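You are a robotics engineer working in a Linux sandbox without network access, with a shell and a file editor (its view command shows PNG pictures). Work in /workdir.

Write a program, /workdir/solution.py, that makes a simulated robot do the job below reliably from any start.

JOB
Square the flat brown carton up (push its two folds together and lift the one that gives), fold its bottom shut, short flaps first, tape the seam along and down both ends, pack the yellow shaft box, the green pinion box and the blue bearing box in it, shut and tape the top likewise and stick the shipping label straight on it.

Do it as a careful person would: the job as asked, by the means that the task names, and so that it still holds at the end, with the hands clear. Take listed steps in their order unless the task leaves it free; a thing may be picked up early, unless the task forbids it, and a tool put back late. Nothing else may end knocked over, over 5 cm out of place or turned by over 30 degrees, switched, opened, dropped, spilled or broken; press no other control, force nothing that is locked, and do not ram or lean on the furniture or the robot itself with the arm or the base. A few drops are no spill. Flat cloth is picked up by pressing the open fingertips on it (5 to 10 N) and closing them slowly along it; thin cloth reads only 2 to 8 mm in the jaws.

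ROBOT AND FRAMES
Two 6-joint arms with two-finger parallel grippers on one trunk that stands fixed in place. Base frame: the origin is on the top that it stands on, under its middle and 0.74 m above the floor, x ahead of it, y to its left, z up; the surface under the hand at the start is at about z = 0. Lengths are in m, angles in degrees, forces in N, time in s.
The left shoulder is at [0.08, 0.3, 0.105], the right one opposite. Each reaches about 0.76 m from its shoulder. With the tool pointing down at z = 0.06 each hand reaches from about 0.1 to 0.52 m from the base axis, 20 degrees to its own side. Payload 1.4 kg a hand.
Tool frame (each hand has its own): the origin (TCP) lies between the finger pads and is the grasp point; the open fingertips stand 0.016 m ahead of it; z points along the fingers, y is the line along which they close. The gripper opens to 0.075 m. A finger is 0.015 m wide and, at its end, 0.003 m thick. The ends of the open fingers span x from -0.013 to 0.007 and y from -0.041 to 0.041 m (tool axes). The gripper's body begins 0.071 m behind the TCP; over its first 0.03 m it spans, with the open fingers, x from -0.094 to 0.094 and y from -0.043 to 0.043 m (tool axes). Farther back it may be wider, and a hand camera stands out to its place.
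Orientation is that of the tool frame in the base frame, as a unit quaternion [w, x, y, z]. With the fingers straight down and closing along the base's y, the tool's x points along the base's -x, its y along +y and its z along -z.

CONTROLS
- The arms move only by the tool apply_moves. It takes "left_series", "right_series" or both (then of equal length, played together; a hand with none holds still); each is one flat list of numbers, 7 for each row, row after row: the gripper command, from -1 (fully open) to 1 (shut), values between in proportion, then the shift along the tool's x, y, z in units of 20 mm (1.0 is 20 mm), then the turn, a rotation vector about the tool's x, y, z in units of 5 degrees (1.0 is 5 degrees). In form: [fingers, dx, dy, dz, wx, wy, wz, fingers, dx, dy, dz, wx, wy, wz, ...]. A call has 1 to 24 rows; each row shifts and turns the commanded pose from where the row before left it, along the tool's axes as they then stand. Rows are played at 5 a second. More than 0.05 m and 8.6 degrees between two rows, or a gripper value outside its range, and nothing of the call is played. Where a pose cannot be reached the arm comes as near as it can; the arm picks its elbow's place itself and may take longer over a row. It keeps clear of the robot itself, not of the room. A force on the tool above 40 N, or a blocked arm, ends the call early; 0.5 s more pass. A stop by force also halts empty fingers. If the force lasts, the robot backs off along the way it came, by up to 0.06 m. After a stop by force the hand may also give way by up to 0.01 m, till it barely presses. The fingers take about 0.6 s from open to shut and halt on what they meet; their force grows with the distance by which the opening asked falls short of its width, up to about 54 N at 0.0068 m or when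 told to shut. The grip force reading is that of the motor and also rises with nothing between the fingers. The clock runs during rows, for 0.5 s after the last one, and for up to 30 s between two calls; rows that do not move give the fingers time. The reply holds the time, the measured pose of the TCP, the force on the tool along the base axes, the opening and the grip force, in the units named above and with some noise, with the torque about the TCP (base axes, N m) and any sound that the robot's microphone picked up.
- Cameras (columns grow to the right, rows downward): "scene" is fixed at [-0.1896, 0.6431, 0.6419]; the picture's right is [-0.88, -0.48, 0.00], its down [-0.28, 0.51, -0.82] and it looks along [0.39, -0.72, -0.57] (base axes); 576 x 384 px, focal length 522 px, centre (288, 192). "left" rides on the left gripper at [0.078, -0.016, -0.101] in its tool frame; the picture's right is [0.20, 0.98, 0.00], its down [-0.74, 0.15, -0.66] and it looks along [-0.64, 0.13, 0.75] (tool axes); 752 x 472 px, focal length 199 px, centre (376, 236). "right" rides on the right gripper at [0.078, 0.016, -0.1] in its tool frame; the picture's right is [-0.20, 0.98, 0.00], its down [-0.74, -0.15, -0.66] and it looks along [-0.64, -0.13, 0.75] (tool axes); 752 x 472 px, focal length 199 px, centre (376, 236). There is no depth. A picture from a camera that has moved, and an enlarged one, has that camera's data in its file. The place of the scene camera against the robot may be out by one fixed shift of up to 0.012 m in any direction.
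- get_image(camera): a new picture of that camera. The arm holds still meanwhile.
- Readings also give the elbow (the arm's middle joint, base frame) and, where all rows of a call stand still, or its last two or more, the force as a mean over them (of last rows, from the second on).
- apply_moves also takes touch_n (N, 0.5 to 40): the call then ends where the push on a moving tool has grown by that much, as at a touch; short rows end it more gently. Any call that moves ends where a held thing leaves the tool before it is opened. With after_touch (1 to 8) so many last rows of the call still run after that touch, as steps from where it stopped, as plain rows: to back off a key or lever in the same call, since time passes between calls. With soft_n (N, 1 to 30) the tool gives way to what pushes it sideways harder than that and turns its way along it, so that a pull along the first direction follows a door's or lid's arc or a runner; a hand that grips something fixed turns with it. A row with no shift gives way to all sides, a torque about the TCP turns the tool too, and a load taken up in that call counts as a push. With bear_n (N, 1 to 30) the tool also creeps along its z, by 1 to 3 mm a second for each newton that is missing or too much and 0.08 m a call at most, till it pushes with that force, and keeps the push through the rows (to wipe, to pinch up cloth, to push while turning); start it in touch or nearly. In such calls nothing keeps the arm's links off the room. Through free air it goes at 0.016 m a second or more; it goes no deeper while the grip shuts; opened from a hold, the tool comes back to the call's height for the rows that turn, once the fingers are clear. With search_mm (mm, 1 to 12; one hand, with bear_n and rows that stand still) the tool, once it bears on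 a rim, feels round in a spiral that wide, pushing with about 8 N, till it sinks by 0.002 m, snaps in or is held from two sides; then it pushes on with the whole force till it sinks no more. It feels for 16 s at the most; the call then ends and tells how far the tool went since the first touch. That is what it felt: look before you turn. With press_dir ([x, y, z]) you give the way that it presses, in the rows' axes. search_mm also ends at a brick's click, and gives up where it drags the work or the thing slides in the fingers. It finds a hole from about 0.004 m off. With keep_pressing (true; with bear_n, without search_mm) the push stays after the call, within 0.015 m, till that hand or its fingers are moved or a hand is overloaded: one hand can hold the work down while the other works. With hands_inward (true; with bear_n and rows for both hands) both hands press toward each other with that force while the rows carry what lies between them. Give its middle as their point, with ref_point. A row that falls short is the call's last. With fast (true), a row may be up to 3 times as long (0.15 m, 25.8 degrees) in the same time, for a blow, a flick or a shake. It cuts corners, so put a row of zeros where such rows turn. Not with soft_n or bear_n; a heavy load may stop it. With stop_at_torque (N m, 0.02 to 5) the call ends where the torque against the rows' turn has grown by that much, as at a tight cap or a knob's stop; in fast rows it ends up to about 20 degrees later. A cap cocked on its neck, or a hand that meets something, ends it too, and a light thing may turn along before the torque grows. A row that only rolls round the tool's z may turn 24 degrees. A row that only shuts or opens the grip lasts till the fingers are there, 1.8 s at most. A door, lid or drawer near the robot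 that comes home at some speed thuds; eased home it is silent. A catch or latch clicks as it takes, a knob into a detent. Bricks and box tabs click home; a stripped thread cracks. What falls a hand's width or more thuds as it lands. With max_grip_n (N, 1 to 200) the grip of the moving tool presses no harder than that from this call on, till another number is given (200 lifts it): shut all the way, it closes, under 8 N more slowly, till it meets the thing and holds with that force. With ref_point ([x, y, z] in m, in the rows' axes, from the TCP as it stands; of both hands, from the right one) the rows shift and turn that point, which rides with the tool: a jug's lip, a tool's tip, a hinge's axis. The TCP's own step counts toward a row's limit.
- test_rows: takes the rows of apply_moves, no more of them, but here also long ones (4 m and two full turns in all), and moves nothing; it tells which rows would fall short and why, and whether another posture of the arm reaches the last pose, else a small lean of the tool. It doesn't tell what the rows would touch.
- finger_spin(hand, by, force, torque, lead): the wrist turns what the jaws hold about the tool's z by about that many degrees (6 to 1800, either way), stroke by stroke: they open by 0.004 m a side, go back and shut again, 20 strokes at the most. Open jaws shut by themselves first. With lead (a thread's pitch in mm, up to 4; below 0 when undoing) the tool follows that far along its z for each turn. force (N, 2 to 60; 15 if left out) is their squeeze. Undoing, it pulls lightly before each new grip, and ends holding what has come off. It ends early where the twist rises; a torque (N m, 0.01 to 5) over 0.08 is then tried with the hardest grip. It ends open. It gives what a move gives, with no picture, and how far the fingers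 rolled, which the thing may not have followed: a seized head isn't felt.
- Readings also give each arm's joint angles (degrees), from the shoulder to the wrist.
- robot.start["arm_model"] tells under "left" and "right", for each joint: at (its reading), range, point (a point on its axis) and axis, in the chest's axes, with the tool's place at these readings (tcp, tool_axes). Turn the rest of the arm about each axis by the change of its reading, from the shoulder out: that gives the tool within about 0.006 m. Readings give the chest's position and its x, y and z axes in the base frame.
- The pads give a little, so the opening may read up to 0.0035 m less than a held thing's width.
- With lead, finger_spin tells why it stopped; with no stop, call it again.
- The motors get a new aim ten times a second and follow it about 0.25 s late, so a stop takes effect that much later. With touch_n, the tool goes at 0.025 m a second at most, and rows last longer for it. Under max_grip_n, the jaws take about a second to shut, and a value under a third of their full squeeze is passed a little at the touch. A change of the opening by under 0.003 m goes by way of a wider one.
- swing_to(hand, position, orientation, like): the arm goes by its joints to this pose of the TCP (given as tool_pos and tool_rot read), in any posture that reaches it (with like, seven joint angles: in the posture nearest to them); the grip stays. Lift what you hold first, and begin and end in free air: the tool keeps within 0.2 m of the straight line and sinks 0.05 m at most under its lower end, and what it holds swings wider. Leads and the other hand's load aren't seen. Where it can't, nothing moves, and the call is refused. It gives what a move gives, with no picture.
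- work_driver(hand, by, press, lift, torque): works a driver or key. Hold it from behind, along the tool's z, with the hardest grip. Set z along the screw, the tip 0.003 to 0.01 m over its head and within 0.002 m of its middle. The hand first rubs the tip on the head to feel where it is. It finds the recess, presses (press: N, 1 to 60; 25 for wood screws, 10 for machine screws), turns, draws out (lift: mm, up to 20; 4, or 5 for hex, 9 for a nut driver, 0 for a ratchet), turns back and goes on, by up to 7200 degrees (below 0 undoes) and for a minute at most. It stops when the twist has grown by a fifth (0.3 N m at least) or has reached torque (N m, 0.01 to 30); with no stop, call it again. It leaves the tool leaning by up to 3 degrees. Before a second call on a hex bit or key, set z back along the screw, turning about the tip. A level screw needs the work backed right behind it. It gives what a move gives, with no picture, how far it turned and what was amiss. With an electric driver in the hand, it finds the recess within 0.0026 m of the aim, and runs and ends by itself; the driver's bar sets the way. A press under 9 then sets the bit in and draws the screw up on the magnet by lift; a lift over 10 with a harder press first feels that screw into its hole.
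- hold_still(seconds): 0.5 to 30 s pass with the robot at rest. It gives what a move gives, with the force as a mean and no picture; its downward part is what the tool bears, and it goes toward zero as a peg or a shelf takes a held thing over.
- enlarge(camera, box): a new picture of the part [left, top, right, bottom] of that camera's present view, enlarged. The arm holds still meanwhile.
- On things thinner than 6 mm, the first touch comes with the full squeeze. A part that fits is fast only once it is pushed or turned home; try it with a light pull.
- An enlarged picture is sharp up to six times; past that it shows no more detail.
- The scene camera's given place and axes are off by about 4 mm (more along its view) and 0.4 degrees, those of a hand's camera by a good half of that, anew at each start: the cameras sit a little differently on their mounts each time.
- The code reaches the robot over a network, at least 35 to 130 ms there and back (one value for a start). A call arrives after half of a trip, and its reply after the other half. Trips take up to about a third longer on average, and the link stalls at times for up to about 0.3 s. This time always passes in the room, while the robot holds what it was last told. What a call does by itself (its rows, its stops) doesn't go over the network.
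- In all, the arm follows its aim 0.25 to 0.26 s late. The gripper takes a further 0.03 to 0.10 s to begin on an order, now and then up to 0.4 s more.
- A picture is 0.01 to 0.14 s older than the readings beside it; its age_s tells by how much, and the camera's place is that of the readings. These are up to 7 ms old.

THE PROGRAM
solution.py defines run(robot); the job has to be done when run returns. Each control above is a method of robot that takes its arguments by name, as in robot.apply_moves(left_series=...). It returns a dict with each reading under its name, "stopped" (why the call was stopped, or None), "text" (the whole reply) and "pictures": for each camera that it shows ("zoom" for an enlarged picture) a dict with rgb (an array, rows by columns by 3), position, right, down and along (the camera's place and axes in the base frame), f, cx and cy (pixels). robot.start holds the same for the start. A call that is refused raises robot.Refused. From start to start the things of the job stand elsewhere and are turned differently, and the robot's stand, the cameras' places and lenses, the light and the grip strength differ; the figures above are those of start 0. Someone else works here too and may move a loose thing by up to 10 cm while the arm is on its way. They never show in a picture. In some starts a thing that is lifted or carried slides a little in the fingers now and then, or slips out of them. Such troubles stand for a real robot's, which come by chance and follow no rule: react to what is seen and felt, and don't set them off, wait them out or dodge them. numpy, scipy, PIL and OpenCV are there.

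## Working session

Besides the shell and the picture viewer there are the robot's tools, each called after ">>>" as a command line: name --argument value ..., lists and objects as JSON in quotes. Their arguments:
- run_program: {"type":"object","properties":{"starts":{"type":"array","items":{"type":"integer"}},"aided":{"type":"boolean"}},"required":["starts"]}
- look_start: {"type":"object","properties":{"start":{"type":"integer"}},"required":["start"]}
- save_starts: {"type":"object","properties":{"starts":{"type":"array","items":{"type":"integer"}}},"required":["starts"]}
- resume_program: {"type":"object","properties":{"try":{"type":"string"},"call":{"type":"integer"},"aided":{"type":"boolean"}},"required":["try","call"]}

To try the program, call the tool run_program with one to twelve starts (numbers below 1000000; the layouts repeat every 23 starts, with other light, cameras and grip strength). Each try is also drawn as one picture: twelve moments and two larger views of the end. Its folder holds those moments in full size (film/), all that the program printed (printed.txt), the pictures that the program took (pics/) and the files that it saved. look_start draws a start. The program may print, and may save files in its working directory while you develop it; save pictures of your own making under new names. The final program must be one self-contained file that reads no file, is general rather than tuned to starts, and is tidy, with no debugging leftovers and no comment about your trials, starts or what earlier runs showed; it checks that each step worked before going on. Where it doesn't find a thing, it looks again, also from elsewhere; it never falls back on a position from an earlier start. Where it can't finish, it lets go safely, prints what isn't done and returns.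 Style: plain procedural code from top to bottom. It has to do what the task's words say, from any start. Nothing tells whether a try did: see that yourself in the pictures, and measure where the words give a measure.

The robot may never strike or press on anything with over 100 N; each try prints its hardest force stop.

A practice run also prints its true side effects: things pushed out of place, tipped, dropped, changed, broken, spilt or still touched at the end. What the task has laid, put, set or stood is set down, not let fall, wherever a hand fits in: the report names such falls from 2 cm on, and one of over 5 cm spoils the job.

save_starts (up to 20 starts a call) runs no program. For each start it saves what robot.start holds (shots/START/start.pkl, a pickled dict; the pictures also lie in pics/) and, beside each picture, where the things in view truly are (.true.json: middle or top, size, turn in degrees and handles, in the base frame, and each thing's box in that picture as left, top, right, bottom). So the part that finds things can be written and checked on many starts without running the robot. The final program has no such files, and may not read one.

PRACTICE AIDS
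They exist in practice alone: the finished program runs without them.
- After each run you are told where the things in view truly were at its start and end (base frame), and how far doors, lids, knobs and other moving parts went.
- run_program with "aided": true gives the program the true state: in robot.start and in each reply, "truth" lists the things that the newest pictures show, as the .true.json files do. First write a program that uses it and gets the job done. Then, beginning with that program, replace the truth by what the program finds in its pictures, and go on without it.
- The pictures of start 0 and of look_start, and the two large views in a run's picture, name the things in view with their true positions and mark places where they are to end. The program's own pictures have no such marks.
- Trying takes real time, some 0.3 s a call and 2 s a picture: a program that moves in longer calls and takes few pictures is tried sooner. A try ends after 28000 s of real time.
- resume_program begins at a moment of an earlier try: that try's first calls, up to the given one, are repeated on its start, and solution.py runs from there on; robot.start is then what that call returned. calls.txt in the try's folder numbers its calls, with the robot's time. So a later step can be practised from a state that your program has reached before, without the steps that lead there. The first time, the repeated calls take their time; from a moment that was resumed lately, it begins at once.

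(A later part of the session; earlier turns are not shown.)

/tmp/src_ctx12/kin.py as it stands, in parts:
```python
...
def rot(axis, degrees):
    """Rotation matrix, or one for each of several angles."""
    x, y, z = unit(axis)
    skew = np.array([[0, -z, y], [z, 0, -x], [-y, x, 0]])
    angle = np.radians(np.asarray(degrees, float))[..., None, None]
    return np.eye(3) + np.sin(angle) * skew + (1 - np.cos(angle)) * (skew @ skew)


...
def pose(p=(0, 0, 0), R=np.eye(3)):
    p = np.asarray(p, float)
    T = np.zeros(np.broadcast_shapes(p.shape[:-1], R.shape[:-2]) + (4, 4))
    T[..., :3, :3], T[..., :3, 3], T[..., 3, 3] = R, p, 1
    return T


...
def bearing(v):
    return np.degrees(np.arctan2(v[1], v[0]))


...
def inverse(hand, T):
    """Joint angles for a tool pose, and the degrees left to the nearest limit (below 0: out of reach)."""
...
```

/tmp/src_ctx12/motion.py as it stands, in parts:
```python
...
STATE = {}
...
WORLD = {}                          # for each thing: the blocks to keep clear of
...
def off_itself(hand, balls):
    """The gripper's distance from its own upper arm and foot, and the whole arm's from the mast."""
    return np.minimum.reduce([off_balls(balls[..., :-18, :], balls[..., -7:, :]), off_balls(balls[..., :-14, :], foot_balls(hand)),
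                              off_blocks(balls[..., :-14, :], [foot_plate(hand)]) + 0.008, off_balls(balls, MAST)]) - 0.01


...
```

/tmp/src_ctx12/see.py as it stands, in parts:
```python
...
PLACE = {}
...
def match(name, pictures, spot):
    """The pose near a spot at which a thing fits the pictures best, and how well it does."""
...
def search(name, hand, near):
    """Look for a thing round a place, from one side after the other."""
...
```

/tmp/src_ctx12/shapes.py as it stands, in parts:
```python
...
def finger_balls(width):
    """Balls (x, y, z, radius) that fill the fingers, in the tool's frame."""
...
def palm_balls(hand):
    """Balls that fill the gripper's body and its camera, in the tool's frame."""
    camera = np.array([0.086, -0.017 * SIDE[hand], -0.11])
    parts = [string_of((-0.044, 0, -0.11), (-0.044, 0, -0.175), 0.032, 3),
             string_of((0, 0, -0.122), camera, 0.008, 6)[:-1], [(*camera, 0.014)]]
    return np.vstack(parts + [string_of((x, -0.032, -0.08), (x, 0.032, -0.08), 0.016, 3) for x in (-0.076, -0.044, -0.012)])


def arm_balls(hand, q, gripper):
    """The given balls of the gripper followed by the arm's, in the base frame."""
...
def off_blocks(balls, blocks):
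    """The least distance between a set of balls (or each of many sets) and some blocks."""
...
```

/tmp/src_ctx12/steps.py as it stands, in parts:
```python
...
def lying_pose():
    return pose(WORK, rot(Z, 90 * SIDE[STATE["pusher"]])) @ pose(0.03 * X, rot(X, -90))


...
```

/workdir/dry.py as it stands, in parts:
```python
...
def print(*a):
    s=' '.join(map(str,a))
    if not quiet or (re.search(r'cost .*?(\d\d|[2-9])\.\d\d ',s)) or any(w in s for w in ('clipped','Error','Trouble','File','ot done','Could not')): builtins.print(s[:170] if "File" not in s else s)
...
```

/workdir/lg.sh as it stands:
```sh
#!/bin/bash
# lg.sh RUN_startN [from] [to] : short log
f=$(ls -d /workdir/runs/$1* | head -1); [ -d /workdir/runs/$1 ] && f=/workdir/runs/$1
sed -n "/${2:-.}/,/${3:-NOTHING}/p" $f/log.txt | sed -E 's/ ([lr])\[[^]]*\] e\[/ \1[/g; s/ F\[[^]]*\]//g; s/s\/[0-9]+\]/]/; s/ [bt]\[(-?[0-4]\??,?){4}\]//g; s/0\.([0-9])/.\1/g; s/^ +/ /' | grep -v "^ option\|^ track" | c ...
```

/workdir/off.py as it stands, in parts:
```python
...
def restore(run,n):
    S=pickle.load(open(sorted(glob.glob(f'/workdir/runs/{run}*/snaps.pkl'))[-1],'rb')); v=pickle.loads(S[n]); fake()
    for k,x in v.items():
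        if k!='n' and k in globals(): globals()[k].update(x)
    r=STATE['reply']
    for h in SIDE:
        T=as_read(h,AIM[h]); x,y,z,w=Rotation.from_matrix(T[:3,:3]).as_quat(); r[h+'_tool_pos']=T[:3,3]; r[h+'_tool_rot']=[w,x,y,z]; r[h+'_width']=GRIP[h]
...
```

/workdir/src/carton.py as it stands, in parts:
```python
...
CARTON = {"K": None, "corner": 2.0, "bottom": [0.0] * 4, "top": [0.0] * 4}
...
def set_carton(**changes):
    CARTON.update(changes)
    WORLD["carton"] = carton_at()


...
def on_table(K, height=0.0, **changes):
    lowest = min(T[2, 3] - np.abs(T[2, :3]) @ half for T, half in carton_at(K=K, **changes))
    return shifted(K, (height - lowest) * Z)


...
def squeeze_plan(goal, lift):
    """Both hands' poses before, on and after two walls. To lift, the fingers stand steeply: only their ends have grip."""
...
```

```bash
cd /workdir && W=150 ./lg.sh 073_start81 "square the carton up" "== call.*stand it bottom" ; echo ------; grep -B4 -A3 "TEXT 195" runs/073_start70/log.txt | cut -c1-260; echo ------; grep -B5 -A9 "TEXT 556" runs/073_start72/log.txt | cut -c1-220; echo -----; grep -B3 -A4 "TEXT 129" runs/073_start71/log.txt | cut -c1-260
```

```text
== call 227: square the carton up
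 pair 1752 1375 cost 10.04 .58 room .248
 pair 1752 1375 cost 10.04 .58 room .248
Could not stand it bottom up: the hands have no room.
 at stand_bottom_up:2300 turn_over:1447 bring:1436 carry:1403 squeeze_plan:1396 best_pair:729
== call 227: trouble
 carton .97 c92 err [ 3 -2  0] [0 0 1] c.3
 pair 1752 1375 cost 10.15 .58 room .248
 pair 1752 1375 cost 10.15 .58 room .248
Could not stand it bottom up: the hands have no room.
 at stand_bottom_up:2300 turn_over:1447 bring:1436 carry:1403 squeeze_plan:1396 best_pair:729
== call 235: trouble
 carton .97 c92 err [ 3 -3  0] [0 0 1] c.2
 pair 1753 1375 cost 1.10 .59 room .248
[372] squeeze: l[-3 8 3] 1d r[9 -9 0] 3d | K[.248 -.036 .089] yaw-87 up-y~0 c92
[375] half: l[1 8 5] 2d r[5 -9 -10] 4d | K[.248 -.019 .173] yaw-89 up-y~45 c93
[379] carried: l[2 10 4] 1d r[0 -8 -4] 3d | K[.249 .001 .138] yaw-90 up-z~1 c92
 carton .96 c96 err [4 1 0] [0 0 1] c2.9
 carton .91 c96 err [4 1 0] [0 0 1] c2.9
[391] brought: | K[.247 .001 .137] yaw-90 up-z~0 c93
== call 256: stand it bottom up
------
[191s/338] up: l[0.235 0.317 0.011] e[6 18 -7] 5d F[-1 3 0] | K[0.246 0.115 0.007] yaw90 up-y~0 c2 b[-0?,0,0,0] t[0?,0,0,0]
[192s/340] up: l[0.235 0.316 0.02 ] e[8 25 -10] 7d F[-2 5 -2] | K[0.246 0.114 0.012] yaw90 up-y~1 c2 b[-0?,0,0,0] t[0?,0,0,0]
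[193s/341] up: l[0.235 0.314 0.031] e[10 35 -18] 10d F[-1 9 0] | K[0.246 0.113 0.018] yaw90 up-y~3 c3 b[-0?,0,0,0] t[0?,0,0,0]
[194s/343] up: l[0.235 0.306 0.061] e[8 34 -14] 10d F[0 8 0] | K[0.246 0.108 0.032] yaw90 up-y~1 c16 b[-0?,0,0,0] t[0?,0,0,0]
   TEXT 195 the left upper arm leant on something, up to 5 N
[195s/345] up: l[0.243 0.294 0.092] e[17 36 -10] 11d F[3 8 -2] | K[0.25 0.1 0.05] yaw88 up-y~4 c24 b[-0?,0,0,0] t[0?,4,-2,6]
   TEXT 196 the left upper arm leant on something, up to 5 N
[196s/347] up: l[0.242 0.261 0.128] e[15 25 1] 8d F[-1 6 1] | K[0.249 0.084 0.067] yaw89 up-y~1 c47 b[-0?,0,0,0] t[0?,1,-1,1]
------
   saw yellow shaft box right [ 0.252 -0.381] 0.83 err [-1  0] 0.7
[546s/891] low: r[0.241 0.042 0.039] e[1 -4 4] 1d F[0 2 0] w0.0347 | K[0.244 -0.003 0.053] yaw-156 up+z~0 c88 b[90,90,90,90] t[1,0,1,0]
   set yellow shaft box [0.257 0.052 0.029] {'centre': [0.258, 0.054, 0.024], 'yaw': -155.0, 'tilt': 0}
   pick green pinion box 1 1.76
   saw green pinion box right [ 0.283 -0.307] 0.63 err [-4  1] 1.1
   TEXT 556 right hand out of reach, approached as far as the arm can: row 1 (row 1: the arm would meet the robot's body; short by 0.005 m and 0.0 degrees)
   stop: out of reach, approached as far as the arm can: row 1 (row 1: the arm would meet the robot's body; short by 0.005 m and 0.0 degrees)
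   option right 257 cost 0.89 margin 5 room 0.066
   saw green pinion box right [ 0.286 -0.308] 0.67 err [-1  0] 1.3
   pick green pinion box 0 1.97
   saw green pinion box right [ 0.284 -0.307] 0.77 err [-3  1] 0.6
[581s/938] low: r[0.309 -0.01 0.036] e[1 0 2] 1d F[0 0 1] w0.0524 | K[0.246 -0.001 0.053] yaw-156 up+z~0 c88 b[90,90?,90,90?] t[1,0,1,0]
   set green pinion box [0.334 0.004 0.028] {'centre': [0.34, 0.003, 0.023], 'yaw': 24.0, 'tilt': 0}
   pick blue bearing box 3 0.64
   saw blue bearing box right [ 0.359 -0.307] 0.57 err [-2  1] -0.5
-----
   set green pinion box [0.287 0.308 0.015] {'centre': [0.289, 0.306, 0.015], 'yaw': 90.0, 'tilt': 0}
   pick blue bearing box 112 0.87
   saw blue bearing box left [0.038 0.134] 0.72 err [-2  2] -1.1
   TEXT 129 left hand out of reach, approached as far as the arm can: row 4 (row 4: the arm would meet the robot's body; short by 0.007 m and 0.0 degrees)
   stop: out of reach, approached as far as the arm can: row 4 (row 4: the arm would meet the robot's body; short by 0.007 m and 0.0 degrees)
   option left 1465 cost 1.33 margin 3 room 0.057
   saw blue bearing box left [0.038 0.133] 0.86 err [-2  1] 0.1
   pick blue bearing box 73 0.68
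```

```bash
cd /workdir && cat off.py | head -80; cat src/dbgtail.py; grep -B6 -A4 "the arm was blocked" runs/073_start72/log.txt | cut -c1-200
```

```text
# offline helpers
import json,glob,pickle,sys,os
from PIL import Image
for f in open('/workdir/parts.txt').read().split(): exec(open('/workdir/'+f).read())
np.set_printoptions(precision=4,suppress=True,linewidth=200)
def load(path):
    path=sorted(glob.glob('/workdir/'+path))[0].rsplit('.',1)[0]
    d=json.load(open(path+'.json')); d['rgb']=np.array(Image.open(path+'.png').convert('RGB')); d['pose']=camera_pose(dict(d,camera='scene')); return d
def tp(p, head=0, tilt=0, roll=0):
    return pose(p, rot(Z, head) @ rot(Y, 180 - tilt) @ rot(Z, -roll))
def save(im,name='a'): Image.fromarray(im).save(f'/workdir/v/{name}.png')
def fake(ql=None,qr=None):
    """offline robot state"""
    r={'clock':0}
    for h,q in (('left',ql),('right',qr)):
        T=forward(h,rest_pose(h) if q is None else q)[0]; x,y,z,w=Rotation.from_matrix(T[:3,:3]).as_quat()
        r[h+'_tool_pos']=T[:3,3]; r[h+'_tool_rot']=[w,x,y,z]; r[h+'_width']=0.0; carrying(h); set_aim(h,T); GRIP[h]=0.075
    STATE['reply']=r
def cam(eye,look=(0.22,0,0.12),f=700,W=480,H=400):
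    z=unit(np.subtract(look,eye)); R=frame(z,-Z if abs(z[2])<0.99 else -X); return dict(pose=pose(eye,R),f=f,cx=W/2,cy=H/2,W=W,H=H)
def render(c,balls,blocks):
    W,H=c['W'],c['H']; d=unit(rays(c,np.stack(np.meshgrid(np.arange(W),np.arange(H)),-1))); e=c['pose'][:3,3]
    t=np.where(d[...,2]<0,-e[2]/np.minimum(d[...,2],-1e-6),9); P=e+d*t[...,None]
    im=np.zeros((H,W,3))+(150+20*((np.floor(P[...,0]*10)+np.floor(P[...,1]*10))%2))[...,None]; dep=t.copy(); light=unit([0.3,-0.5,0.8])
    for T,h in blocks:
        o=at(inv(T),e); dd=d@T[:3,:3]; dd=np.where(np.abs(dd)<1e-9,1e-9,dd); t1=(-h-o)/dd; t2=(h-o)/dd; lo=np.minimum(t1,t2); tn=lo.max(-1); ok=(tn<np.maximum(t1,t2).min(-1))&(tn<dep)&(tn>0)
        s=0.55+0.45*np.abs(T[:3,:3].T@light)[lo.argmax(-1)]; im[ok]=s[ok][:,None]*[220,160,90]; dep[ok]=tn[ok]
    for B,col in zip(balls,([90,120,255],[90,220,120],[255,80,80],[200,200,200])):
        for b in B:
            u,v=project(c,b[:3]); r=b[3]*c['f']/max(0.05,np.linalg.norm(b[:3]-e))*1.4+2; sl=np.s_[max(0,int(v-r)):max(0,int(v+r)),max(0,int(u-r)):max(0,int(u+r))]
            m=d[sl]@(b[:3]-e); disc=m**2-np.sum((b[:3]-e)**2)+b[3]**2; tn=m-np.sqrt(np.maximum(disc,0)); ok=(disc>0)&(tn<dep[sl])
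            n=(e+d[sl]*tn[...,None]-b[:3])/b[3]; im[sl][ok]=(0.6+0.4*(n@light))[ok][:,None]*col; dep[sl][ok]=tn[ok]
    return im.clip(0,255).astype(np.uint8)
def body(hand,T,w=0.0,load=np.zeros((0,4))):
    return arm_balls(hand,inverse(hand,T)[0],np.vstack([finger_balls(w),palm_balls(hand),load]))
def tr(s):
    d={}
    for c in ('scene','left','right'):
        for t in json.load(open(f'/workdir/shots/{s}/pics/000_{c}.true.json'))['things']: d[t['name']]=t
    return d
def restore(run,n):
    S=pickle.load(open(sorted(glob.glob(f'/workdir/runs/{run}*/snaps.pkl'))[-1],'rb')); v=pickle.loads(S[n]); fake()
    for k,x in v.items():
        if k!='n' and k in globals(): globals()[k].update(x)
    r=STATE['reply']
    for h in SIDE:
        T=as_read(h,AIM[h]); x,y,z,w=Rotation.from_matrix(T[:3,:3]).as_quat(); r[h+'_tool_pos']=T[:3,3]; r[h+'_tool_rot']=[w,x,y,z]; r[h+'_width']=GRIP[h]
def recs(run,t0,t1,hand=None):
    for h,c,A,T,F,M,why in pickle.load(open(sorted(glob.glob(f'/workdir/runs/{run}*/rec.pkl'))[-1],'rb')):
        if t0<=c<=t1 and hand in (None,h): print(h[0],round(c),A[:3,3].round(3),inverse(h,A)[0].round().astype(int),round(inverse(h,A)[1]),(inverse(h,T)[0]-inverse(h,A)[0]).round().astype(int),np.round(F).astype(int),(why or '')[:30])
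def pics(run, rgb=True):
    d=sorted(glob.glob(f'/workdir/runs/{run}'))[-1]; P=pickle.load(open(d+'/pics.pkl','rb'))
    fs=sorted(glob.glob(d+'/pics/*.png'),key=lambda f:int(os.path.basename(f).split('_')[0]))[-len(P):]
    for p,f in zip(P,fs):
        j=json.load(open(f[:-3]+'json')); assert np.allclose(j['position'],p['position'],atol=1e-3) and abs(j['f']-p['f'])<1,(f,p['n'])
        p['file']=f
        if rgb: p['rgb']=np.array(Image.open(f).convert('RGB'))
    return P
def mosaic(ims,cols,W,name='a'):
    H=W*2//3; S=Image.new('RGB',(cols*W,H*((len(ims)+cols-1)//cols)))
    for k,im in enumerate(ims):
        im=Image.fromarray(im); s=min(W/im.width,H/im.height); S.paste(im.resize((int(im.width*s),int(im.height*s)),Image.LANCZOS),(k%cols*W,k//cols*H))
    S.save(f'/workdir/v/{name}.png')
class Rb: pass
def session(run):
    """pictures of a run, prepared with no errors known"""
    s=int(run.split('start')[1]); fake(); r=Rb(); f=glob.glob(f'/workdir/runs/{run}/start.pkl'); r.start=pickle.load(open(f[0] if f else f'/workdir/shots/{s}/start.pkl','rb')); connect(r)
    for h in SIDE: JOINT_ERROR[h]=np.zeros(6); BASE_ERROR[h]=np.zeros(3)
    for c in CAMERA_ERROR: CAMERA_ERROR[c]=pose()
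    P=pics(run); again(P); return P
def again(P):
    for p in P:
        STATE['reply']=p['reply']
        for h in SIDE: GRIP[h]=opening(h)
        prepared(p)
def ready(s):
    P=session(f'058_start{s}')
    for k,v in pickle.load(open('/workdir/cal058.pkl','rb'))[s].items(): globals()[k].update(v)
    again(P); T={}
    for p in P: T.update(p['truth'])

_run = run
SNAPS = {}
def snap(n):
    keep = {k: v for k, v in STATE.items() if k not in ('robot', 'reply', 'why', 'scene0', 'truth')}
    if 'scene' in keep: keep['scene'] = {k: v for k, v in keep['scene'].items() if np.size(v) < 50}
    SNAPS[n] = pickle.dumps({'n': n, 'STATE': keep, **{k: globals()[k] for k in ('AIM', 'TOLD', 'WEIGHT', 'GRIP', 'LOAD', 'WORLD', 'CARTON', 'PLACE', 'SEEN', 'CT', 'HOME', 'EYE', 'JOINT_ERROR', 'BASE_ERROR', 'CAMERA_ERROR', 'TINT') if k in globals()}})
class Counting:
    def __init__(s, robot, n): s.__dict__.update(robot=robot, n=n, start=robot.start, Refused=robot.Refused)
    def __getattr__(s, name):
        def call(**k):
            s.n in SNAPS or snap(s.n); reply = getattr(s.robot, name)(**k); s.n += 1
            return reply
        return call
def mark(tag): STATE['tag'] = tag; print(f"== call {STATE['robot'].n}: {tag}")
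def run(robot):
    import traceback, base64, zlib
    saved = pickle.loads(zlib.decompress(base64.b64decode(SAVED))) if 'SAVED' in globals() else None
    robot = Counting(robot, saved['n'] if saved else 0)
    if saved:
        connect(robot)
        for k, v in saved.items():
            if k != 'n': globals()[k].update(v)
        if 'TOLD' not in saved: TOLD.update({h: as_read(h, AIM[h]) for h in SIDE})
    try: _run(robot)
    except Exception: print(''.join([l for l in traceback.format_exc().splitlines(True) if '^^' not in l and '~~' not in l][-9:])[-1200:])
    snap(robot.n); mark('end')
    pickle.dump(REC, open('rec.pkl', 'wb')); pickle.dump(SNAPS, open('snaps.pkl', 'wb')); pickle.dump(PICS, open('pics.pkl', 'wb'))
[670s/1059] free: l[0.214 0.057 0.176] e[0 -3 1] 0d F[1 0 -1] r[0.266 -0.05 0.16 ] e[1 -1 -4] 1d F[-1 0 -2] | K[0.244 -0.001 0.052] yaw-154 up+z~0 c88 b[90,90,90,90] t[92,52,88,52]
   carton 0.90 c92 err [ 0 -3  1] [0 0 3] c3.5
   carton 0.91 c92 err [ 0 -3  1] [0 0 1] c3.5
== call 411: flaps
== call 411: fold the top shut
   saw tape gun left [0.245 0.535] 0.94 err [-3  5] 0.8
   stop: stopped in row 22 (left hand): the arm was blocked; the commanded pose is now the measured one
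   hub 0 2421 2421 1406
   option right 162 cost 1.02 margin 52 room 0.003
[712s/1127] hold: r[0.316 0.03 0.109] e[36 47 68] 17d F[-1 -1 11] | K[0.244 -0.001 0.052] yaw-154 up+z~0 c88 b[90,90?,90,90?] t[92,90,90,90]
#429 d[1 -0 -6] a77 err[-6 -1 -10] K[1 2] -1 
```

```bash
cd /workdir && cat > /tmp/b.py <<'P'
exec(open('/workdir/off.py').read())
restore('073_start81',227)
print({n:(T[:3,3].round(3),round(bearing(T[:3,0]))) for n,T in PLACE.items()}); print(CARTON['K'][:3,3], CARTON['corner'],STATE['pusher'])
goal=on_table(lying_pose() @ pose(-0.03 * X, rot(X, -90)))
_aw=awkwardness
def awkwardness(hand,options,width,blocks=None,others=None,but=("carton",)):
    c=_aw(hand,options,width,blocks,others,but)
    m,room=STATE['why']
    print(hand,'n margin>0',(m>0).sum(),'best',[(int(k),round(c[k],1),round(m[k]),round(room.get(k,0),3)) for k in np.argsort(c)[:5]])
    if hand=='left':
      k=np.argmin(c)
      gripper = np.vstack([finger_balls(width), palm_balls(hand)])
      q=inverse(hand,options[k])[0]; b=arm_balls(hand,q,gripper)
      print(q.round()); print('itself',off_itself(hand,b).round(3)); 
      for n in WORLD:
        if n!='carton': print(n,off_blocks(b[:,:-3],WORLD[n]).min().round(3))
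      print('carton',[off_blocks(b[i,len(finger_balls(width)):-3],blocks[i]).round(3) for i in range(len(b))])
    return c
try: squeeze_plan(goal,0.015)
except Trouble as e: print(e)
P
python3 /tmp/b.py
```

```text
{'leaflet': (array([ 0.516, -0.215,  0.   ]), -1), 'tape gun': (array([0.445, 0.161, 0.029]), -90), 'shipping label': (array([ 0.31 , -0.508,  0.075]), -36), 'yellow shaft box': (array([0.255, 0.38 , 0.017]), 0), 'green pinion box': (array([0.36 , 0.308, 0.015]), 180), 'blue bearing box': (array([0.215, 0.308, 0.01 ]), 180)}
[ 0.2499 -0.0376  0.0889] 92.12709401951084 right
left n margin>0 0 best [(1754, np.float64(100.0), 0, 0), (1753, np.float64(100.0), 0, 0), (1752, np.float64(100.0), 0, 0), (1860, np.float64(100.2), 0, 0), (1861, np.float64(100.2), 0, 0)]
[[ -1.   6. 170. -76. -79. 110.]
 [ -8.   9. 170. -82. -72. 114.]
 [ -8.   1. 169. -74. -72. 114.]
 [ -6. -13. 163. -42. -74. 118.]
 [ -4. -18. 155. -14. -75. 117.]
 [ -2. -17. 147.  13. -77. 112.]
 [ -0. -10. 140.  36. -77. 104.]
 [  1.  -0. 135.  55. -76.  95.]
 [  3.  11. 133.  68. -74.  88.]
 [  3.  14. 134.  64. -74.  88.]
 [  9.  19. 131.  77. -70.  72.]]
itself [0.028 0.03  0.033 0.057 0.089 0.122 0.126 0.114 0.1   0.102 0.091]
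room 0.083
leaflet 0.188
shipping label 0.522
yellow shaft box 0.012
green pinion box 0.014
blue bearing box 0.05
tape gun 0.056
carton [np.float64(0.105), np.float64(0.08), np.float64(0.08), np.float64(0.08), np.float64(0.08), np.float64(0.08), np.float64(0.08), np.float64(0.08), np.float64(0.079), np.float64(0.079), np.float64(0.104)]
right n margin>0 16 best [(1376, np.float64(0.5), 6, np.float64(0.027)), (1375, np.float64(0.5), 6, np.float64(0.027)), (1374, np.float64(0.6), 6, np.float64(0.027)), (1457, np.float64(0.8), 3, np.float64(0.027)), (1456, np.float64(0.8), 3, np.float64(0.027))]
   pair 1752 1375 cost 100.04 0.58 room 0.248
the hands have no room
```

```bash
cd /workdir && cat > costs.py <<'P'
import glob,re,sys,collections
R=collections.defaultdict(list)
for d in sorted(glob.glob('runs/'+sys.argv[1]+'_*')):
    cur=[];s=d.split('start')[1]
    for l in open(d+'/log.txt'):
        m=re.match(r"== call \d+: (.*)",l)
        if m and m[1] not in('flaps','trouble','tape laid','calibrated'):
            if cur: R[m[1]].append((max(cur),s))
            cur=[]
        m=re.search(r"pair \d+ \d+ cost (\S+) (\S+) room (\S+)",l)
        if m: cur.append(float(m[1])+float(m[2])+2.718**(-max(float(m[3])-.008,-.03)/.009))
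        m=re.search(r"option \w+ \d+ cost (\S+)",l)
        if m: cur.append(float(m[1]))
        m=re.search(r"pick \w+ \w+ \w+ \d+ (\S+)",l)
        if m: cur.append(float(m[1]))
for k,v in R.items(): print(k,*[f"{c:.1f}({s})" for c,s in sorted(v)[::-1][:9]],'| med %.1f'%sorted(v)[len(v)//2][0])
P
python3 costs.py '07[13]'
```

```text
make room 1.6(77) 1.4(48) 1.3(71) 1.0(69) 1.0(82) 1.0(46) 0.9(27) 0.8(73) 0.8(86) | med 0.8
square the carton up 0.1(69) 0.1(46) 0.0(71) 0.0(48) -0.0(58) -0.0(81) -0.0(73) -0.0(27) -0.1(28) | med -0.1
stand it bottom up 100.7(81) 2.1(82) 1.9(88) 1.8(28) 1.7(77) 1.7(72) 1.7(27) 1.7(75) 1.6(91) | med 1.6
fold the bottom shut 2.2(70) 2.1(48) 2.0(86) 1.9(72) 1.9(28) 1.9(27) 1.9(39) 1.9(91) 1.9(77) | med 1.9
tape the bottom 1.4(58) 1.4(48) 1.3(81) 1.2(27) 1.2(91) 1.1(86) 1.1(70) 1.1(39) 1.1(46) | med 1.1
stand it upright 2.8(28) 2.3(27) 2.3(72) 2.2(82) 2.1(58) 2.0(81) 2.0(88) 2.0(77) 2.0(48) | med 2.0
pack the boxes 2.4(39) 2.2(75) 2.2(73) 2.2(48) 2.2(82) 2.1(86) 2.1(28) 2.1(27) 2.1(88) | med 2.1
fold the top shut 4.2(27) 4.1(82) 4.1(70) 4.0(86) 4.0(91) 4.0(75) 4.0(73) 3.9(39) 3.9(28) | med 3.9
tape the top 1.6(48) 1.1(81) 1.1(58) 1.1(46) 1.1(39) 1.0(77) 1.0(91) 1.0(72) 1.0(71) | med 1.0
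stick the label on 1.6(46) 1.6(48) 1.6(88) 1.5(71) 1.5(58) 1.4(81) 1.3(75) 1.2(77) 1.1(70) | med 1.1
put things back 1.6(71) 1.1(48) 1.1(58) 1.1(46) 1.0(81) | med 1.1
end 4.2(69) | med 4.2
find the things 0.3(71) | med 0.3
```

```bash
cd /workdir && cat > /tmp/b.py <<'P'
exec(open('/workdir/off.py').read())
import io,contextlib
def cost(goal,lift):
    f=io.StringIO()
    with contextlib.redirect_stdout(f):
        try: squeeze_plan(goal,lift)
        except Trouble as e: pass
    m=re.search(r"cost (\S+) (\S+)",f.getvalue()); return min(9.9,float(m[1])+float(m[2]))
for run,n in (('073_start81',227),('073_start82',None)):
    if n is None: n=int(re.search(r"== call (\d+): square",open(f'runs/{run}/log.txt').read())[1])
    restore(run,n)
    print(run,STATE['pusher'],CARTON['K'][:3,3],bearing(CARTON['K'][:3,0]))
    K0=on_table(lying_pose()); goal=on_table(lying_pose() @ pose(-0.03 * X, rot(X, -90)))
    for dx in (-0.01,0,0.01,0.02,0.03):
        out=[]
        for dy in (-0.012,0,0.012):
            for yaw in (-5,0,5):
                set_carton(K=pose(K0[:3,3]+(dx,dy,0),rot(Z,yaw)@K0[:3,:3])); out.append(cost(goal,0.015))
        print(dx,np.round(out,1))
P
time python3 /tmp/b.py
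```

```text
073_start81 right [ 0.2499 -0.0376  0.0889] -86.82148990832113
-0.01 [1.5 1.6 2.  1.7 1.8 9.9 2.  1.7 9.9]
0 [1.5 1.5 1.9 1.4 1.6 9.9 1.5 1.6 9.9]
0.01 [1.3 1.3 1.9 1.2 1.3 9.9 1.3 1.5 9.9]
0.02 [1.2 1.1 1.6 1.1 1.1 1.4 1.2 1.3 1.5]
0.03 [1.2 1.1 1.5 1.  1.2 1.4 1.1 1.2 1.5]
073_start82 left [0.2535 0.0378 0.089 ] 85.20433938316864
-0.01 [2.  1.8 1.5 2.  1.8 1.5 2.5 1.8 1.6]
0 [2.1 1.7 1.5 2.1 1.7 1.6 2.3 1.7 1.6]
0.01 [2.1 1.7 1.6 2.1 1.8 1.6 2.2 1.8 1.7]
0.02 [2.  1.7 1.6 2.  1.8 1.6 1.9 1.8 1.7]
0.03 [2.  1.8 1.6 1.8 1.8 1.8 1.9 1.9 1.9]
real	0m46.664s
user	0m38.978s
sys	0m7.212s
```

```bash
cd /workdir && cat src/see.py src/label.py src/room.py
```

```text
# ---------------------------------------------------------------- finding the loose things

BOXES = {"yellow shaft box": (0.165, 0.036, 0.034), "green pinion box": (0.054, 0.054, 0.03), "blue bearing box": (0.052, 0.052, 0.02)}
GUN, LABEL, LEAFLET = "tape gun", "shipping label", "leaflet"
LABEL_SIZE, FEEDER_HEIGHT = np.array([0.1, 0.076, 0.0]), 0.075      # the label's x points on to its feeder

# For each thing: the height of its frame over the table, and its shape. The first part is the one to look out for.
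LOOKS = {name: (size[2] / 2, [(cuboid(0, size), colour), (cuboid(0.5 * Z, (1, 1, 0)) * size, colour), (cuboid((0, -0.29, 0.5), (1, 0.42, 0)) * size, 0)])
         for (name, size), colour in zip(BOXES.items(), (YELLOW, GREEN, BLUE))}
LOOKS[GUN] = GUN_LEVEL, [(cylinder(ROLL_MIDDLE, HUB, 0.024, 0.026), RED),
                         (cuboid((HANDLE_ROOT + HANDLE_END) / 2, (0.1335, 0.022, 0.028)), RED),
                         (cylinder(0, ROLLER, -0.024, 0.024), ORANGE), (cylinder(0, ROLLER, 0.024, 0.026), 0),
                         (cylinder(ROLL_MIDDLE, ROLL, -0.024, 0.024), ORANGE), (cylinder(ROLL_MIDDLE, HUB, 0.024, 0.026), RED)]
LOOKS[LABEL] = FEEDER_HEIGHT, [(cuboid((0.037, 0, -0.0385), (0.11, 0.12, 0.073)), DARK), (cuboid(0, LABEL_SIZE), WHITE)]
PLACE = {}


def put(name, T):
    points = np.vstack([points for points, _ in LOOKS[name][1]])
    PLACE[name], WORLD[name] = T, [block(T @ pose((points.min(0) + points.max(0)) / 2), np.ptp(points, axis=0))]


def likely_spots(colour, height, width, pictures, near, within):
    """Places where the pictures agree best that they show a patch of a colour."""
    steps = np.arange(-within, within, 0.005)
    spots = np.stack(np.meshgrid(near[0] + steps, near[1] + steps, height), -1)[:, :, 0]
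    maps = [sampled(p, spots) for p in pictures]
    share = sum((m["colours"] & colour) > 0 for m in maps) / (0.5 + sum(m["seen"] > 0 for m in maps))
    reach = np.min([np.linalg.norm(spots - arm_base(hand), axis=-1) for hand in SIDE], 0)
    share = cv2.GaussianBlur(share, (0, 0), width / 0.015) * (reach < 0.62)
    for _ in range(3):
        if share.max() > 0.08:
            spot = spots.reshape(-1, 3)[share.argmax()]
            share = share * (np.linalg.norm(spots - spot, axis=-1) > max(0.07, width))
            yield spot


def match(name, pictures, spot):
    """The pose near a spot at which a thing fits the pictures best, and how well it does."""
    level, shape = LOOKS[name]
    key, colour, extent = shape[0][0].mean(0), shape[0][1], np.ptp(shape[0][0], axis=0)
    radius = 0.03 + extent[0] / 2 + max(np.linalg.norm(points - key, axis=1).max() for points, _ in shape)
    views = [view_of(p, spot, radius) for p in pictures]
    views = sorted(views, key=lambda view: -view["sharp"] * np.count_nonzero(view["colours"][80:180, 80:180] & colour))[:5]
    # Glare tells nothing of the colour under it.
    views = [dict(view, edges=edges(view), seen=view["seen"] * ((view["colours"] != WHITE) | (name == LABEL))) for view in views]

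    def lying(change):
        return moved(pose((*spot[:2], level)), change) @ pose(-key * (1, 1, 0))

    def merit(change):
        there = placed(lying(change), shape)
        return score(views, there) + 12 * sum(along_edges(view, there) for view in views)

    rough = []
    for quarter, along in zip(*grid(range(0, 360, 90), np.linspace(-0.25, 0.25, 3) * extent[0] if extent[0] > 0.15 else 0)):
        more, aside, yaw = grid((-0.015, 0, 0.015), (-0.015, 0, 0.015), quarter + np.arange(0, 90, 10))
        guesses = (along + more)[:, None] * heading(yaw) + aside[:, None] * heading(yaw + 90) + np.outer(yaw, Z)
        rough.append(climb(merit, guesses, (0.008, 0.008, 5), 4))
    if name in PLACE:
        rough.append(np.array([*(at(PLACE[name], key) - spot)[:2], bearing(PLACE[name][:3, 0])]))
    T = lying(max((climb(merit, [guess], (0.005, 0.005, 3), 10) for guess in rough[-1:] + sorted(rough, key=merit)[-3:]), key=merit))
    return T, likeness(views, placed(T, shape), colour * (colour != DARK))


def spot_in(name, pictures, near, within):
    """Look for a thing in some pictures, and note its place if it is there."""
    found, best = None, 0.45
    level, ((points, colour), *_) = LOOKS[name]
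    for spot in likely_spots(colour, level + points[:, 2].mean(), np.ptp(points[:, 1]), pictures, near, within):
        T, alike = match(name, pictures, spot)
        dbg_thing(name, T, alike, pictures)  # DBG
        if alike > best:
            found, best = T, alike
        if best > 0.65:
            break
    if found is not None:
        put(name, found)
    return found is not None


def search(name, hand, near):
    """Look for a thing round a place, from one side after the other."""
    inward = bearing(arm_base(hand) - near)
    for around, within in ((0, 0.2), (70, 0.25), (-70, 0.3), (180, 0.35)):
        pictures = [look(hand, near * (1, 1, 0) + 0.12 * heading(inward + around) + 0.3 * Z, near), scene_near(near, 2 * within)]
        if spot_in(name, pictures[:1], near, within) or spot_in(name, pictures[1:], near, within):
            return
    raise Trouble(f"the {name} is nowhere to be seen")


def still_there(name, hand):
    """Look at a thing from where the hand is, else from elsewhere. Tells whether it has kept its place."""
    before = PLACE[name]
    near = at(before, LOOKS[name][1][0][0].mean(0))
    if not spot_in(name, [take(hand)], near, 0.12):
        here = AIM[hand]
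        search(name, hand, near)
        travel(hand, here)
    return gap(PLACE[name], before)[0] < 0.02


def put_leaflet(T):
    PLACE[LEAFLET], WORLD[LEAFLET] = T, leaflet_blocks(T)


def see_leaflet(pictures, guesses):
    """Find the leaflet by its edges, near one of some poses."""
    middle = guesses[len(guesses) // 2]
    views = [view_of(p, middle[:3, 3] + 0.12 * Z, 0.35) for p in pictures]
    views = sorted(views, key=lambda view: -tally([view], shape_of(leaflet_blocks(middle)))[1])[:8]
    views = [dict(view, edges=edges(view)) for view in views]

    def merit(place):
        return sum(along_edges(view, shape_of(leaflet_blocks(flat_pose(*place)))) for view in views)

    around = np.column_stack(grid(np.linspace(-0.024, 0.024, 5), (-0.01, 0, 0.01), (-4, 0, 4)))
    places = np.vstack([(T[0, 3], T[1, 3], bearing(T[:3, 0])) + around for T in guesses])
    put_leaflet(flat_pose(*climb(merit, places, (0.006, 0.006, 2), 8)))
    dbg_thing(LEAFLET, PLACE[LEAFLET], 0, pictures)  # DBG


def find_leaflet(pictures, marks):
    """If it stands ahead of the robot, its print gives many marks high over the table."""
    marks = marks[np.all(np.abs(marks - (0.4, 0, 0.19)) < (0.2, 0.5, 0.1), 1)]
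    print("   marks ahead", len(marks))  # DBG
    if len(marks) > 50:
        normal = min(rot(Z, range(-30, 31)) @ rot(Y, LEAFLET_LEAN)[:, 0], key=lambda n: np.ptp(np.percentile(marks @ n, (15, 85))))
        board = leaflet_blocks(flat_pose(0, 0, bearing(normal)))[0][0]
        depth = (np.median(marks @ normal) - board[:3, 3] @ normal) / cos(LEAFLET_LEAN)
        sideways = np.median(marks @ board[:3, 1]) + np.linspace(-0.18, 0.18, 13)
        see_leaflet(pictures, flat_pose(0, 0, bearing(normal)) @ pose(depth * X + np.outer(sideways, Y)))


def table_edge(pictures, nearest):
    """A frame on the table's far edge, x outward: the line in the table's plane along which the pictures agree on an edge."""
    x, y = np.meshgrid(np.arange(0, 1, 0.004), np.arange(-0.6, 0.6, 0.01))
    steps, counts = 0, 0.5
    for p in pictures:
        hidden = painted(dict(p, seen=np.uint8(p["robot"])), shape_of(WORLD[LEAFLET], wider=0.01)) > 0 if LEAFLET in WORLD else False
        strip = sampled(dict(p, robot=p["robot"] | hidden), np.stack([x, y, 0 * x], -1))
        seen = cv2.erode(strip["seen"], np.ones((5, 5))) > 0
        step = np.abs(np.gradient(cv2.GaussianBlur(np.log(strip["rgb"] + 20.0), (0, 0), 1), axis=1)).max(-1)
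        steps, counts = steps + np.minimum(step, 0.06) * seen, counts + seen

    def agreement(line):
        columns = np.int32((line[0] - y[:, 0] * sin(line[1]) / cos(line[1])) / 0.004)
        return np.median((steps / counts)[range(len(y)), columns])

    ahead, yaw = max(zip(*grid(np.arange(nearest, 0.7, 0.004), range(-20, 21))), key=agreement)
    print("   edge", round(ahead, 3), yaw, round(agreement((ahead, yaw)), 3))  # DBG
    return flat_pose(ahead, 0, yaw)


def nearer_hand(place):
    return "left" if place[1] > 0 else "right"


def survey():
    """Learn the errors of the arms and the cameras, and where everything is. Behind the leaflet the table meets the wall."""
    WORLD["room"] = [block(pose((-0.3, 0, 0.13)), (0.42, 2, 0.27))]
    pictures, marks = look_round()
    mark("calibrated")  # DBG
    STATE["scene"] = take("scene")
    learn_tints(pictures + [STATE["scene"]])
    find_leaflet(pictures, marks)
    STATE["edge"] = table_edge(pictures, PLACE[LEAFLET][0, 3] + 0.1 if LEAFLET in PLACE else 0.26)
    if LEAFLET in PLACE:
        WORLD["room"].append(block(STATE["edge"] @ pose(0.08 * X), (0.2, 3, 3)))
    if not spot_in(GUN, pictures, np.zeros(3), 0.9):
        raise Trouble("the tape gun is nowhere to be seen")
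    gun = PLACE[GUN][:3, 3]
    STATE["packer"] = OTHER[nearer_hand(gun)]
    for name, hand, near in [(LABEL, nearer_hand(gun), gun)] + [(name, STATE["packer"], 0.2 * X) for name in BOXES]:
        if not spot_in(name, pictures, near, 0.4):
            search(name, hand, near)
    find_flat_carton(pictures)
    STATE.update(pusher=nearer_hand(CARTON["K"][:3, 0]), homes=dict(PLACE))


# ---------------------------------------------------------------- finding the carton

def carton_shape(**changes):
    return shape_of(carton_at(**changes), BROWN)


def carton_views(pictures, middle, radius):
    """Views of a place, less what the other things may hide."""
    views = [view_of(p, middle, radius) for p in pictures]
    for view in views:
        free = painted(view, shape_of(things("carton", "room"), wider=0.008)) == 0
        view.update(seen=view["seen"] * free, colours=view["colours"] * free)
    return views


def match_carton(views, reach, K, corner):
    """The pose and the corner angle, near those given, at which the carton's outline fits best, and how well it does."""
    loose = not any(CARTON["bottom"][k] > 60 for k in (0, 2))

    def state(change):
        angle = np.clip(corner + change[3], *((2, 135) if loose else (87, 92)))
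        return {"K": on_table(moved(K, change), corner=angle), "corner": angle}

    def merit(change):
        return score(views, carton_shape(**state(change)))

    guesses = np.random.default_rng(0).uniform(-1, 1, (int(3000 * reach), 4)) * (reach, reach, 600 * reach, 400 * reach)
    found = state(climb(merit, [np.zeros(4), *guesses], (0.012, 0.012, 5, 5)))
    return likeness(views, carton_shape(**found), BROWN), found


def see_flaps(views):
    """Correct the angles of the upper flaps where the outline clearly speaks against them, the worst one first."""
    end = upper_end()
    for _ in range(4):
        options = [CARTON[end]] + [[a if i == k else b for i, b in enumerate(CARTON[end])] for k in range(4) for a in (0, 25, 50, 90)]
        merits = np.array([score(views, carton_shape(**{end: angles})) for angles in options])
        if merits.max() < 1.012 * merits[0]:
            return
        print("      flaps", CARTON[end], options[merits.argmax()], (100 * merits.max() / merits[0] - 100).round(1))  # DBG
        set_carton(**{end: options[merits.argmax()]})
        set_carton(**match_carton(views, 0.01, CARTON["K"], CARTON["corner"])[1])


def see_heading(scene):
    """From afar, the fixed camera tells better than the hands' cameras how the standing carton is turned.

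    That takes a plain background."""
    K = CARTON["K"]
    alike, found = match_carton(carton_views([scene], K[:3, 3], 0.28), 0.01, K, CARTON["corner"])
    if alike > 0.8 and LEAFLET not in PLACE:
        set_carton(K=moved(K, (0, 0, 0.7 * np.clip(wrap(bearing(found["K"][:3, 0]) - bearing(K[:3, 0])), -7, 7))))
    dbg_carton(alike, CARTON)  # DBG


def carton_outline(scene):
    """Where the fixed camera shows card, and where it could, at and next to the carton."""
    view, = carton_views([scene], CARTON["K"][:3, 3], 0.32)
    near = cv2.dilate(painted(view, carton_shape()), np.ones((25, 25))) > 0
    contents = painted(view, [(at(PLACE[name], cuboid(0, np.add(size, 0.025))), 1) for name, size in BOXES.items()])
    arms = np.vstack([body_now(hand) for hand in SIDE])
    arms[:, 3] += 0.11 * arms[:, 2]         # Close to the camera, their outline is less sure.
    return view["colours"] & BROWN > 0, near & (contents == 0) & ~covered(view, arms) & (cv2.erode(view["seen"], np.ones((7, 7))) > 0)


def carton_stayed():
    """Make sure that the fixed camera shows the carton as it did when that was last looked at."""
    (before, seen_before), (now, seen_now) = STATE["outline"], carton_outline(take("scene"))
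    changed = cv2.erode(np.uint8((before ^ now) & seen_before & seen_now), np.ones((3, 3)))
    share = changed.sum() / (1000 + np.count_nonzero((before | now) & seen_before & seen_now))
    print(f"   stayed {share:.3f}", np.count_nonzero((before | now) & seen_before & seen_now)) if share > 0.004 else 0  # DBG
    if share > 0.04:
        raise Trouble("the carton has been moved")


def see_carton(*others):
    """Look where the carton is: about as it should be, or else at one of some other poses, each with its corner angle."""
    for reach in (0.02, 0.15):
        views = carton_views(overview(), CARTON["K"][:3, 3], 0.27 + reach / 2)
        alike, found = max((match_carton(views, reach, *guess) for guess in ((CARTON["K"], CARTON["corner"]), *others)), key=lambda fit: fit[0])
        dbg_carton(alike, found)  # DBG
        if alike > (0.87 if reach < 0.1 else 0.75):
            set_carton(**found)
            scene = take("scene")
            if abs(CARTON["K"][2, 2]) > 0.9:
                see_flaps(views)
                see_heading(scene)
            STATE["outline"] = carton_outline(scene)
            return
    raise Trouble("the carton can't be made out")


def slots_show(pictures, K):
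    """How much darker it is where the slots between the upper flaps of a flat carton would be."""
    x, z = np.meshgrid(np.linspace(-0.055, -0.015, 41), [s * v for s in (1, -1) for v in np.linspace(0.065, 0.125, 10)])
    depths = [0.0]
    for p in pictures:
        strip = sampled(p, at(K, np.stack([x, 0 * x - 0.006, z], -1)))
        rows = strip["rgb"][strip["seen"].all(1)][..., 0] + 1.0
        depths += list(1 - rows.min(1) / np.median(rows, 1))
    return np.mean(depths)


def find_flat_carton(pictures):
    """Find it by its outline. The fold that rises is the one farther from the slots."""
    for spot in likely_spots(BROWN, 0.01, 0.25, pictures, 0.2 * X, 0.7):
        views = sorted(carton_views(pictures, spot, 0.32), key=lambda view: -np.count_nonzero(view["colours"] & BROWN))[:8]
        set_carton(K=pose(spot, rot(X, -90)))
        rough = max((moved(CARTON["K"], (0, 0, yaw)) for yaw in range(0, 180, 10)), key=lambda K: score(views, carton_shape(K=K)))
        alike, found = match_carton(views, 0.04, rough, 2)
        dbg_carton(alike, found); print("   slots", [slots_show(pictures, moved(found["K"], (0, 0, a))).round(2) for a in (0, 180)])  # DBG
        if alike > 0.7:
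            set_carton(K=max((moved(found["K"], (0, 0, yaw)) for yaw in (0, 180)), key=lambda K: slots_show(pictures, K)))
            STATE["outline"] = carton_outline(take("scene"))
            return
    raise Trouble("the flat carton is nowhere to be seen")


# ---------------------------------------------------------------- the label

PINCH = np.array([-0.037, -0.003, 0.0])


def labeller():
    return nearer_hand(PLACE[LABEL][:3, 3])


def label_frame():
    """Where the label is to lie: on the long flap that is farther from the feeder."""
    return seam_frame() @ pose(-0.04 * SIDE[labeller()] * Y)


def laying_way():
    """Poses of the label's pinched end: down on to the flap with the free end first, then back off it."""
    places = ((-0.029, 0.08), (-0.029, 0.055), (-0.034, 0.043), (-0.041, 0.028), (-0.045, 0.01), (-0.055, 0.015), (-0.085, 0.024))
    return label_frame() @ pose([(x, 0, z) for x, z in places], rot(Y, 27))


def take_label():
    """Pinch the end that stands out from the feeder. Returns the tool's pose against that end."""
    hand = labeller()
    GRIP[hand] = 0.03
    search(LABEL, hand, PLACE[LABEL][:3, 3])
    askew, slope, side = grid(np.arange(-55, 56, 5), np.arange(15, 46, 6), (1, -1))
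    holds = placing(np.zeros(3), frame(heading(askew), np.outer(side, Z)))
    pinches = PLACE[LABEL] @ pose(PINCH, rot(Y, slope)) @ holds
    extra = awkwardness(hand, laying_way()[::2] @ holds[:, None], 0.01, [carton_at()] * 4) + (askew / 90) ** 2 + (slope / 50) ** 4
    before, T = best_option(hand, np.stack([pinches @ pose(-0.035 * Z), pinches], 1), 0.03, extra=extra, but=[LABEL])
    held = holds[np.argmin(np.abs(pinches - T).sum((1, 2)))]
    k = np.argmin(np.abs(pinches - T).sum((1, 2))); print("   pinch", askew[k], slope[k], side[k], extra[k].round(2))  # DBG
    travel(hand, before)
    go(hand, T, 0.04)
    jaws(hand, 0.0, max_grip_n=200)
    out = -PLACE[LABEL][:3, 0]
    go(hand, [raised(hand, shifted(T, d * out), height) for d, height in ((0.02, 0.02), (0.03, 0.04), (0.04, 0.08))], 0.03)
    carrying(hand, carried(inv(held), np.vstack([string_of((0, y, 0), (0.08, y, -0.015), 0.012, 4) for y in (-0.028, 0.028)])))
    lab("lifted")  # DBG
    return held


def press_label(x, y):
    """Press the free hand's fingertips on a place of the label. Returns the way back."""
    hand = OTHER[labeller()]
    toward, tilt = grid(np.arange(70, 111, 10), np.arange(10, 41, 5))
    options = label_frame() @ touching(np.array([x, y, 0]), pointing(-SIDE[hand] * toward, tilt, 0), -Z, 0.03)
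    high, low = best_option(hand, np.stack([shifted(options, 0.03 * Z), options], 1), 0.03, [carton_at()] * 2, [body_now(OTHER[hand])] * 2)
    GRIP[hand] = 0.03
    travel(hand, high)
    go(hand, [low, pressing(hand, low, (at(low, TIP), -8 * Z))], 0.05)
    pause(1)
    lab("pressed")  # DBG
    return [low, high]


def check_label():
    """Make sure that the whole label lies on the top, square with the carton."""
    hand, S = OTHER[labeller()], seam_frame()
    picture = look(hand, at(S, (0, 0.06 * SIDE[hand], 0.2)), label_frame()[:3, 3])
    x, y = np.meshgrid(np.arange(-0.11, 0.11, 0.001), SIDE[hand] * np.arange(-0.07, 0.085, 0.001))
    top = sampled(picture, at(S, np.stack([x, y, 0 * x], -1)))
    paper = cv2.morphologyEx(np.uint8(top["colours"] & BROWN == 0) & top["seen"], cv2.MORPH_OPEN, np.ones((15, 15)))
    _, size, angle = cv2.minAreaRect(cv2.findNonZero(paper)) if paper.any() else (0, (0, 0), 0)
    print("   label seen", np.round(_), np.round(size), round(wrap(angle, 90), 1), paper.sum())  # DBG
    if paper.sum() * 0.001 ** 2 < 0.7 * LABEL_SIZE[0] * LABEL_SIZE[1] or abs(wrap(angle, 90)) > 8:
        raise Trouble("the label does not lie straight on the carton")


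def stick_label():
    """Lay its free end on a flap, lower the rest, and press it on with the other hand before letting go."""
    hand, presser = labeller(), OTHER[labeller()]
    try:
        if not len(LOAD[hand]):
            if hand != TAPER:
                bring(level_pose(70))
            STATE["label hold"] = take_label()
        way = laying_way() @ STATE["label hold"]
        travel(hand, way[0])
        carton_stayed()
        lab("above")  # DBG
        go(hand, way[1:5], 0.03)
    except Slipped:
        carrying(hand)
        raise
    carrying(hand)
    back = press_label(0.018, 0)
    jaws(hand, 0.01)
    go(hand, way[5:], 0.03)
    travel(hand, rest_pose(hand))
    go(presser, back, 0.05)
    for aside in (-0.02, 0.02):
        go(presser, press_label(-0.018, aside), 0.05)
    see_carton()
    lab("end")  # DBG
    check_label()


# ---------------------------------------------------------------- making room, and putting things back

def move_leaflet(goal):
    """Slide it by the two ends of its foot plate."""
    spots = {hand: np.column_stack(grid((-0.02, 0.02, 0.06), side * (LEAFLET_FOOT[1] / 2 - 0.022), 0.002)) for hand, side in SIDE.items()}
    for _ in range(4):
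        before = PLACE[LEAFLET]
        if gap(before, goal)[0] < 0.02 and gap(before, goal)[1] < 6:
            return
        slide_flat(before, goal, spots, leaflet_blocks)
        put_leaflet(goal)
        see_leaflet(overview() + [take("scene")], [blend(before, goal, s) for s in np.linspace(0, 1, 5)])
    raise Trouble("the leaflet does not slide")


def gun_lying(x, y, yaw):
    """The gun's pose on the table, given by the place where it is held."""
    return flat_pose(x, y, yaw, GUN_LEVEL) @ pose(-GUN_HOLD[:3, 3] * (1, 1, 0))


def pass_gun(giver, goal):
    """Get the gun to a place on the other hand's side, by way of a spot that both hands reach."""
    if SIDE[giver] * (PLACE[GUN] @ GUN_HOLD)[1, 3] > 0.1:
        spots = np.array([gun_lying(*place) for place in zip(*grid(np.arange(0.22, 0.39, 0.02), np.arange(-0.08, 0.09, 0.02), range(120, 241, 10)))])
        cost = np.exp(-off_blocks(np.array([carried(G, GUN_BALLS) for G in spots]), things(GUN)) / 0.02)
        for hand in SIDE:
            ways = np.array([[T, *gun_lifted(hand, T)] for T in spots @ GUN_HOLD])
            lifted = arm_balls(hand, inverse(hand, ways[:, -1])[0], carried(inv(GUN_HOLD), GUN_BALLS))
            room = np.minimum(off_blocks(lifted, things(GUN)), off_itself(hand, lifted))
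            cost += awkwardness(hand, ways, 0.06, but=[GUN]) + np.exp(-room / 0.02)
        print("   hand over", (spots[cost.argmin()] @ GUN_HOLD)[:2, 3], round(bearing(spots[cost.argmin()][:3, 0])), cost.min().round(2))  # DBG
        STATE["gun rest"] = spots[cost.argmin()]
        with_gun(giver)
        travel(giver, rest_pose(giver))
    if gap(PLACE[GUN], goal)[0] > 0.05:
        STATE["gun rest"] = goal
        with_gun(OTHER[giver])


def make_room():
    """Clear the work place, and lay the gun where the hand that tapes can take it."""
    for name in BOXES:
        if np.min(SIDE[STATE["packer"]] * outline(PLACE[name], BOXES[name])[:, 1]) < 0.27:
            set_aside(name)
    if LEAFLET in PLACE:
        move_leaflet(STATE["edge"] @ pose((-0.135, min(STATE["homes"][LEAFLET][1, 3], -0.15), 0)))
    if nearer_hand(STATE["homes"][GUN][:3, 3]) != TAPER:
        pass_gun(HOLDER, gun_lying(0.48, 0.34, -90))


def put_things_back():
    """Undo what was done to make room; the carton has to give way for that."""
    gun_passed = nearer_hand(STATE["gun home"][:3, 3]) != TAPER
    if gun_passed or LEAFLET in PLACE:
        bring(shifted(level_pose(75), (-0.03, 0.2, 0)), 0.025)
    if gun_passed:
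        pass_gun(TAPER, STATE["gun home"])
    if LEAFLET in PLACE:
        see_leaflet(overview() + [take("scene")], [PLACE[LEAFLET]])
        move_leaflet(STATE["homes"][LEAFLET])
    let_go()
```

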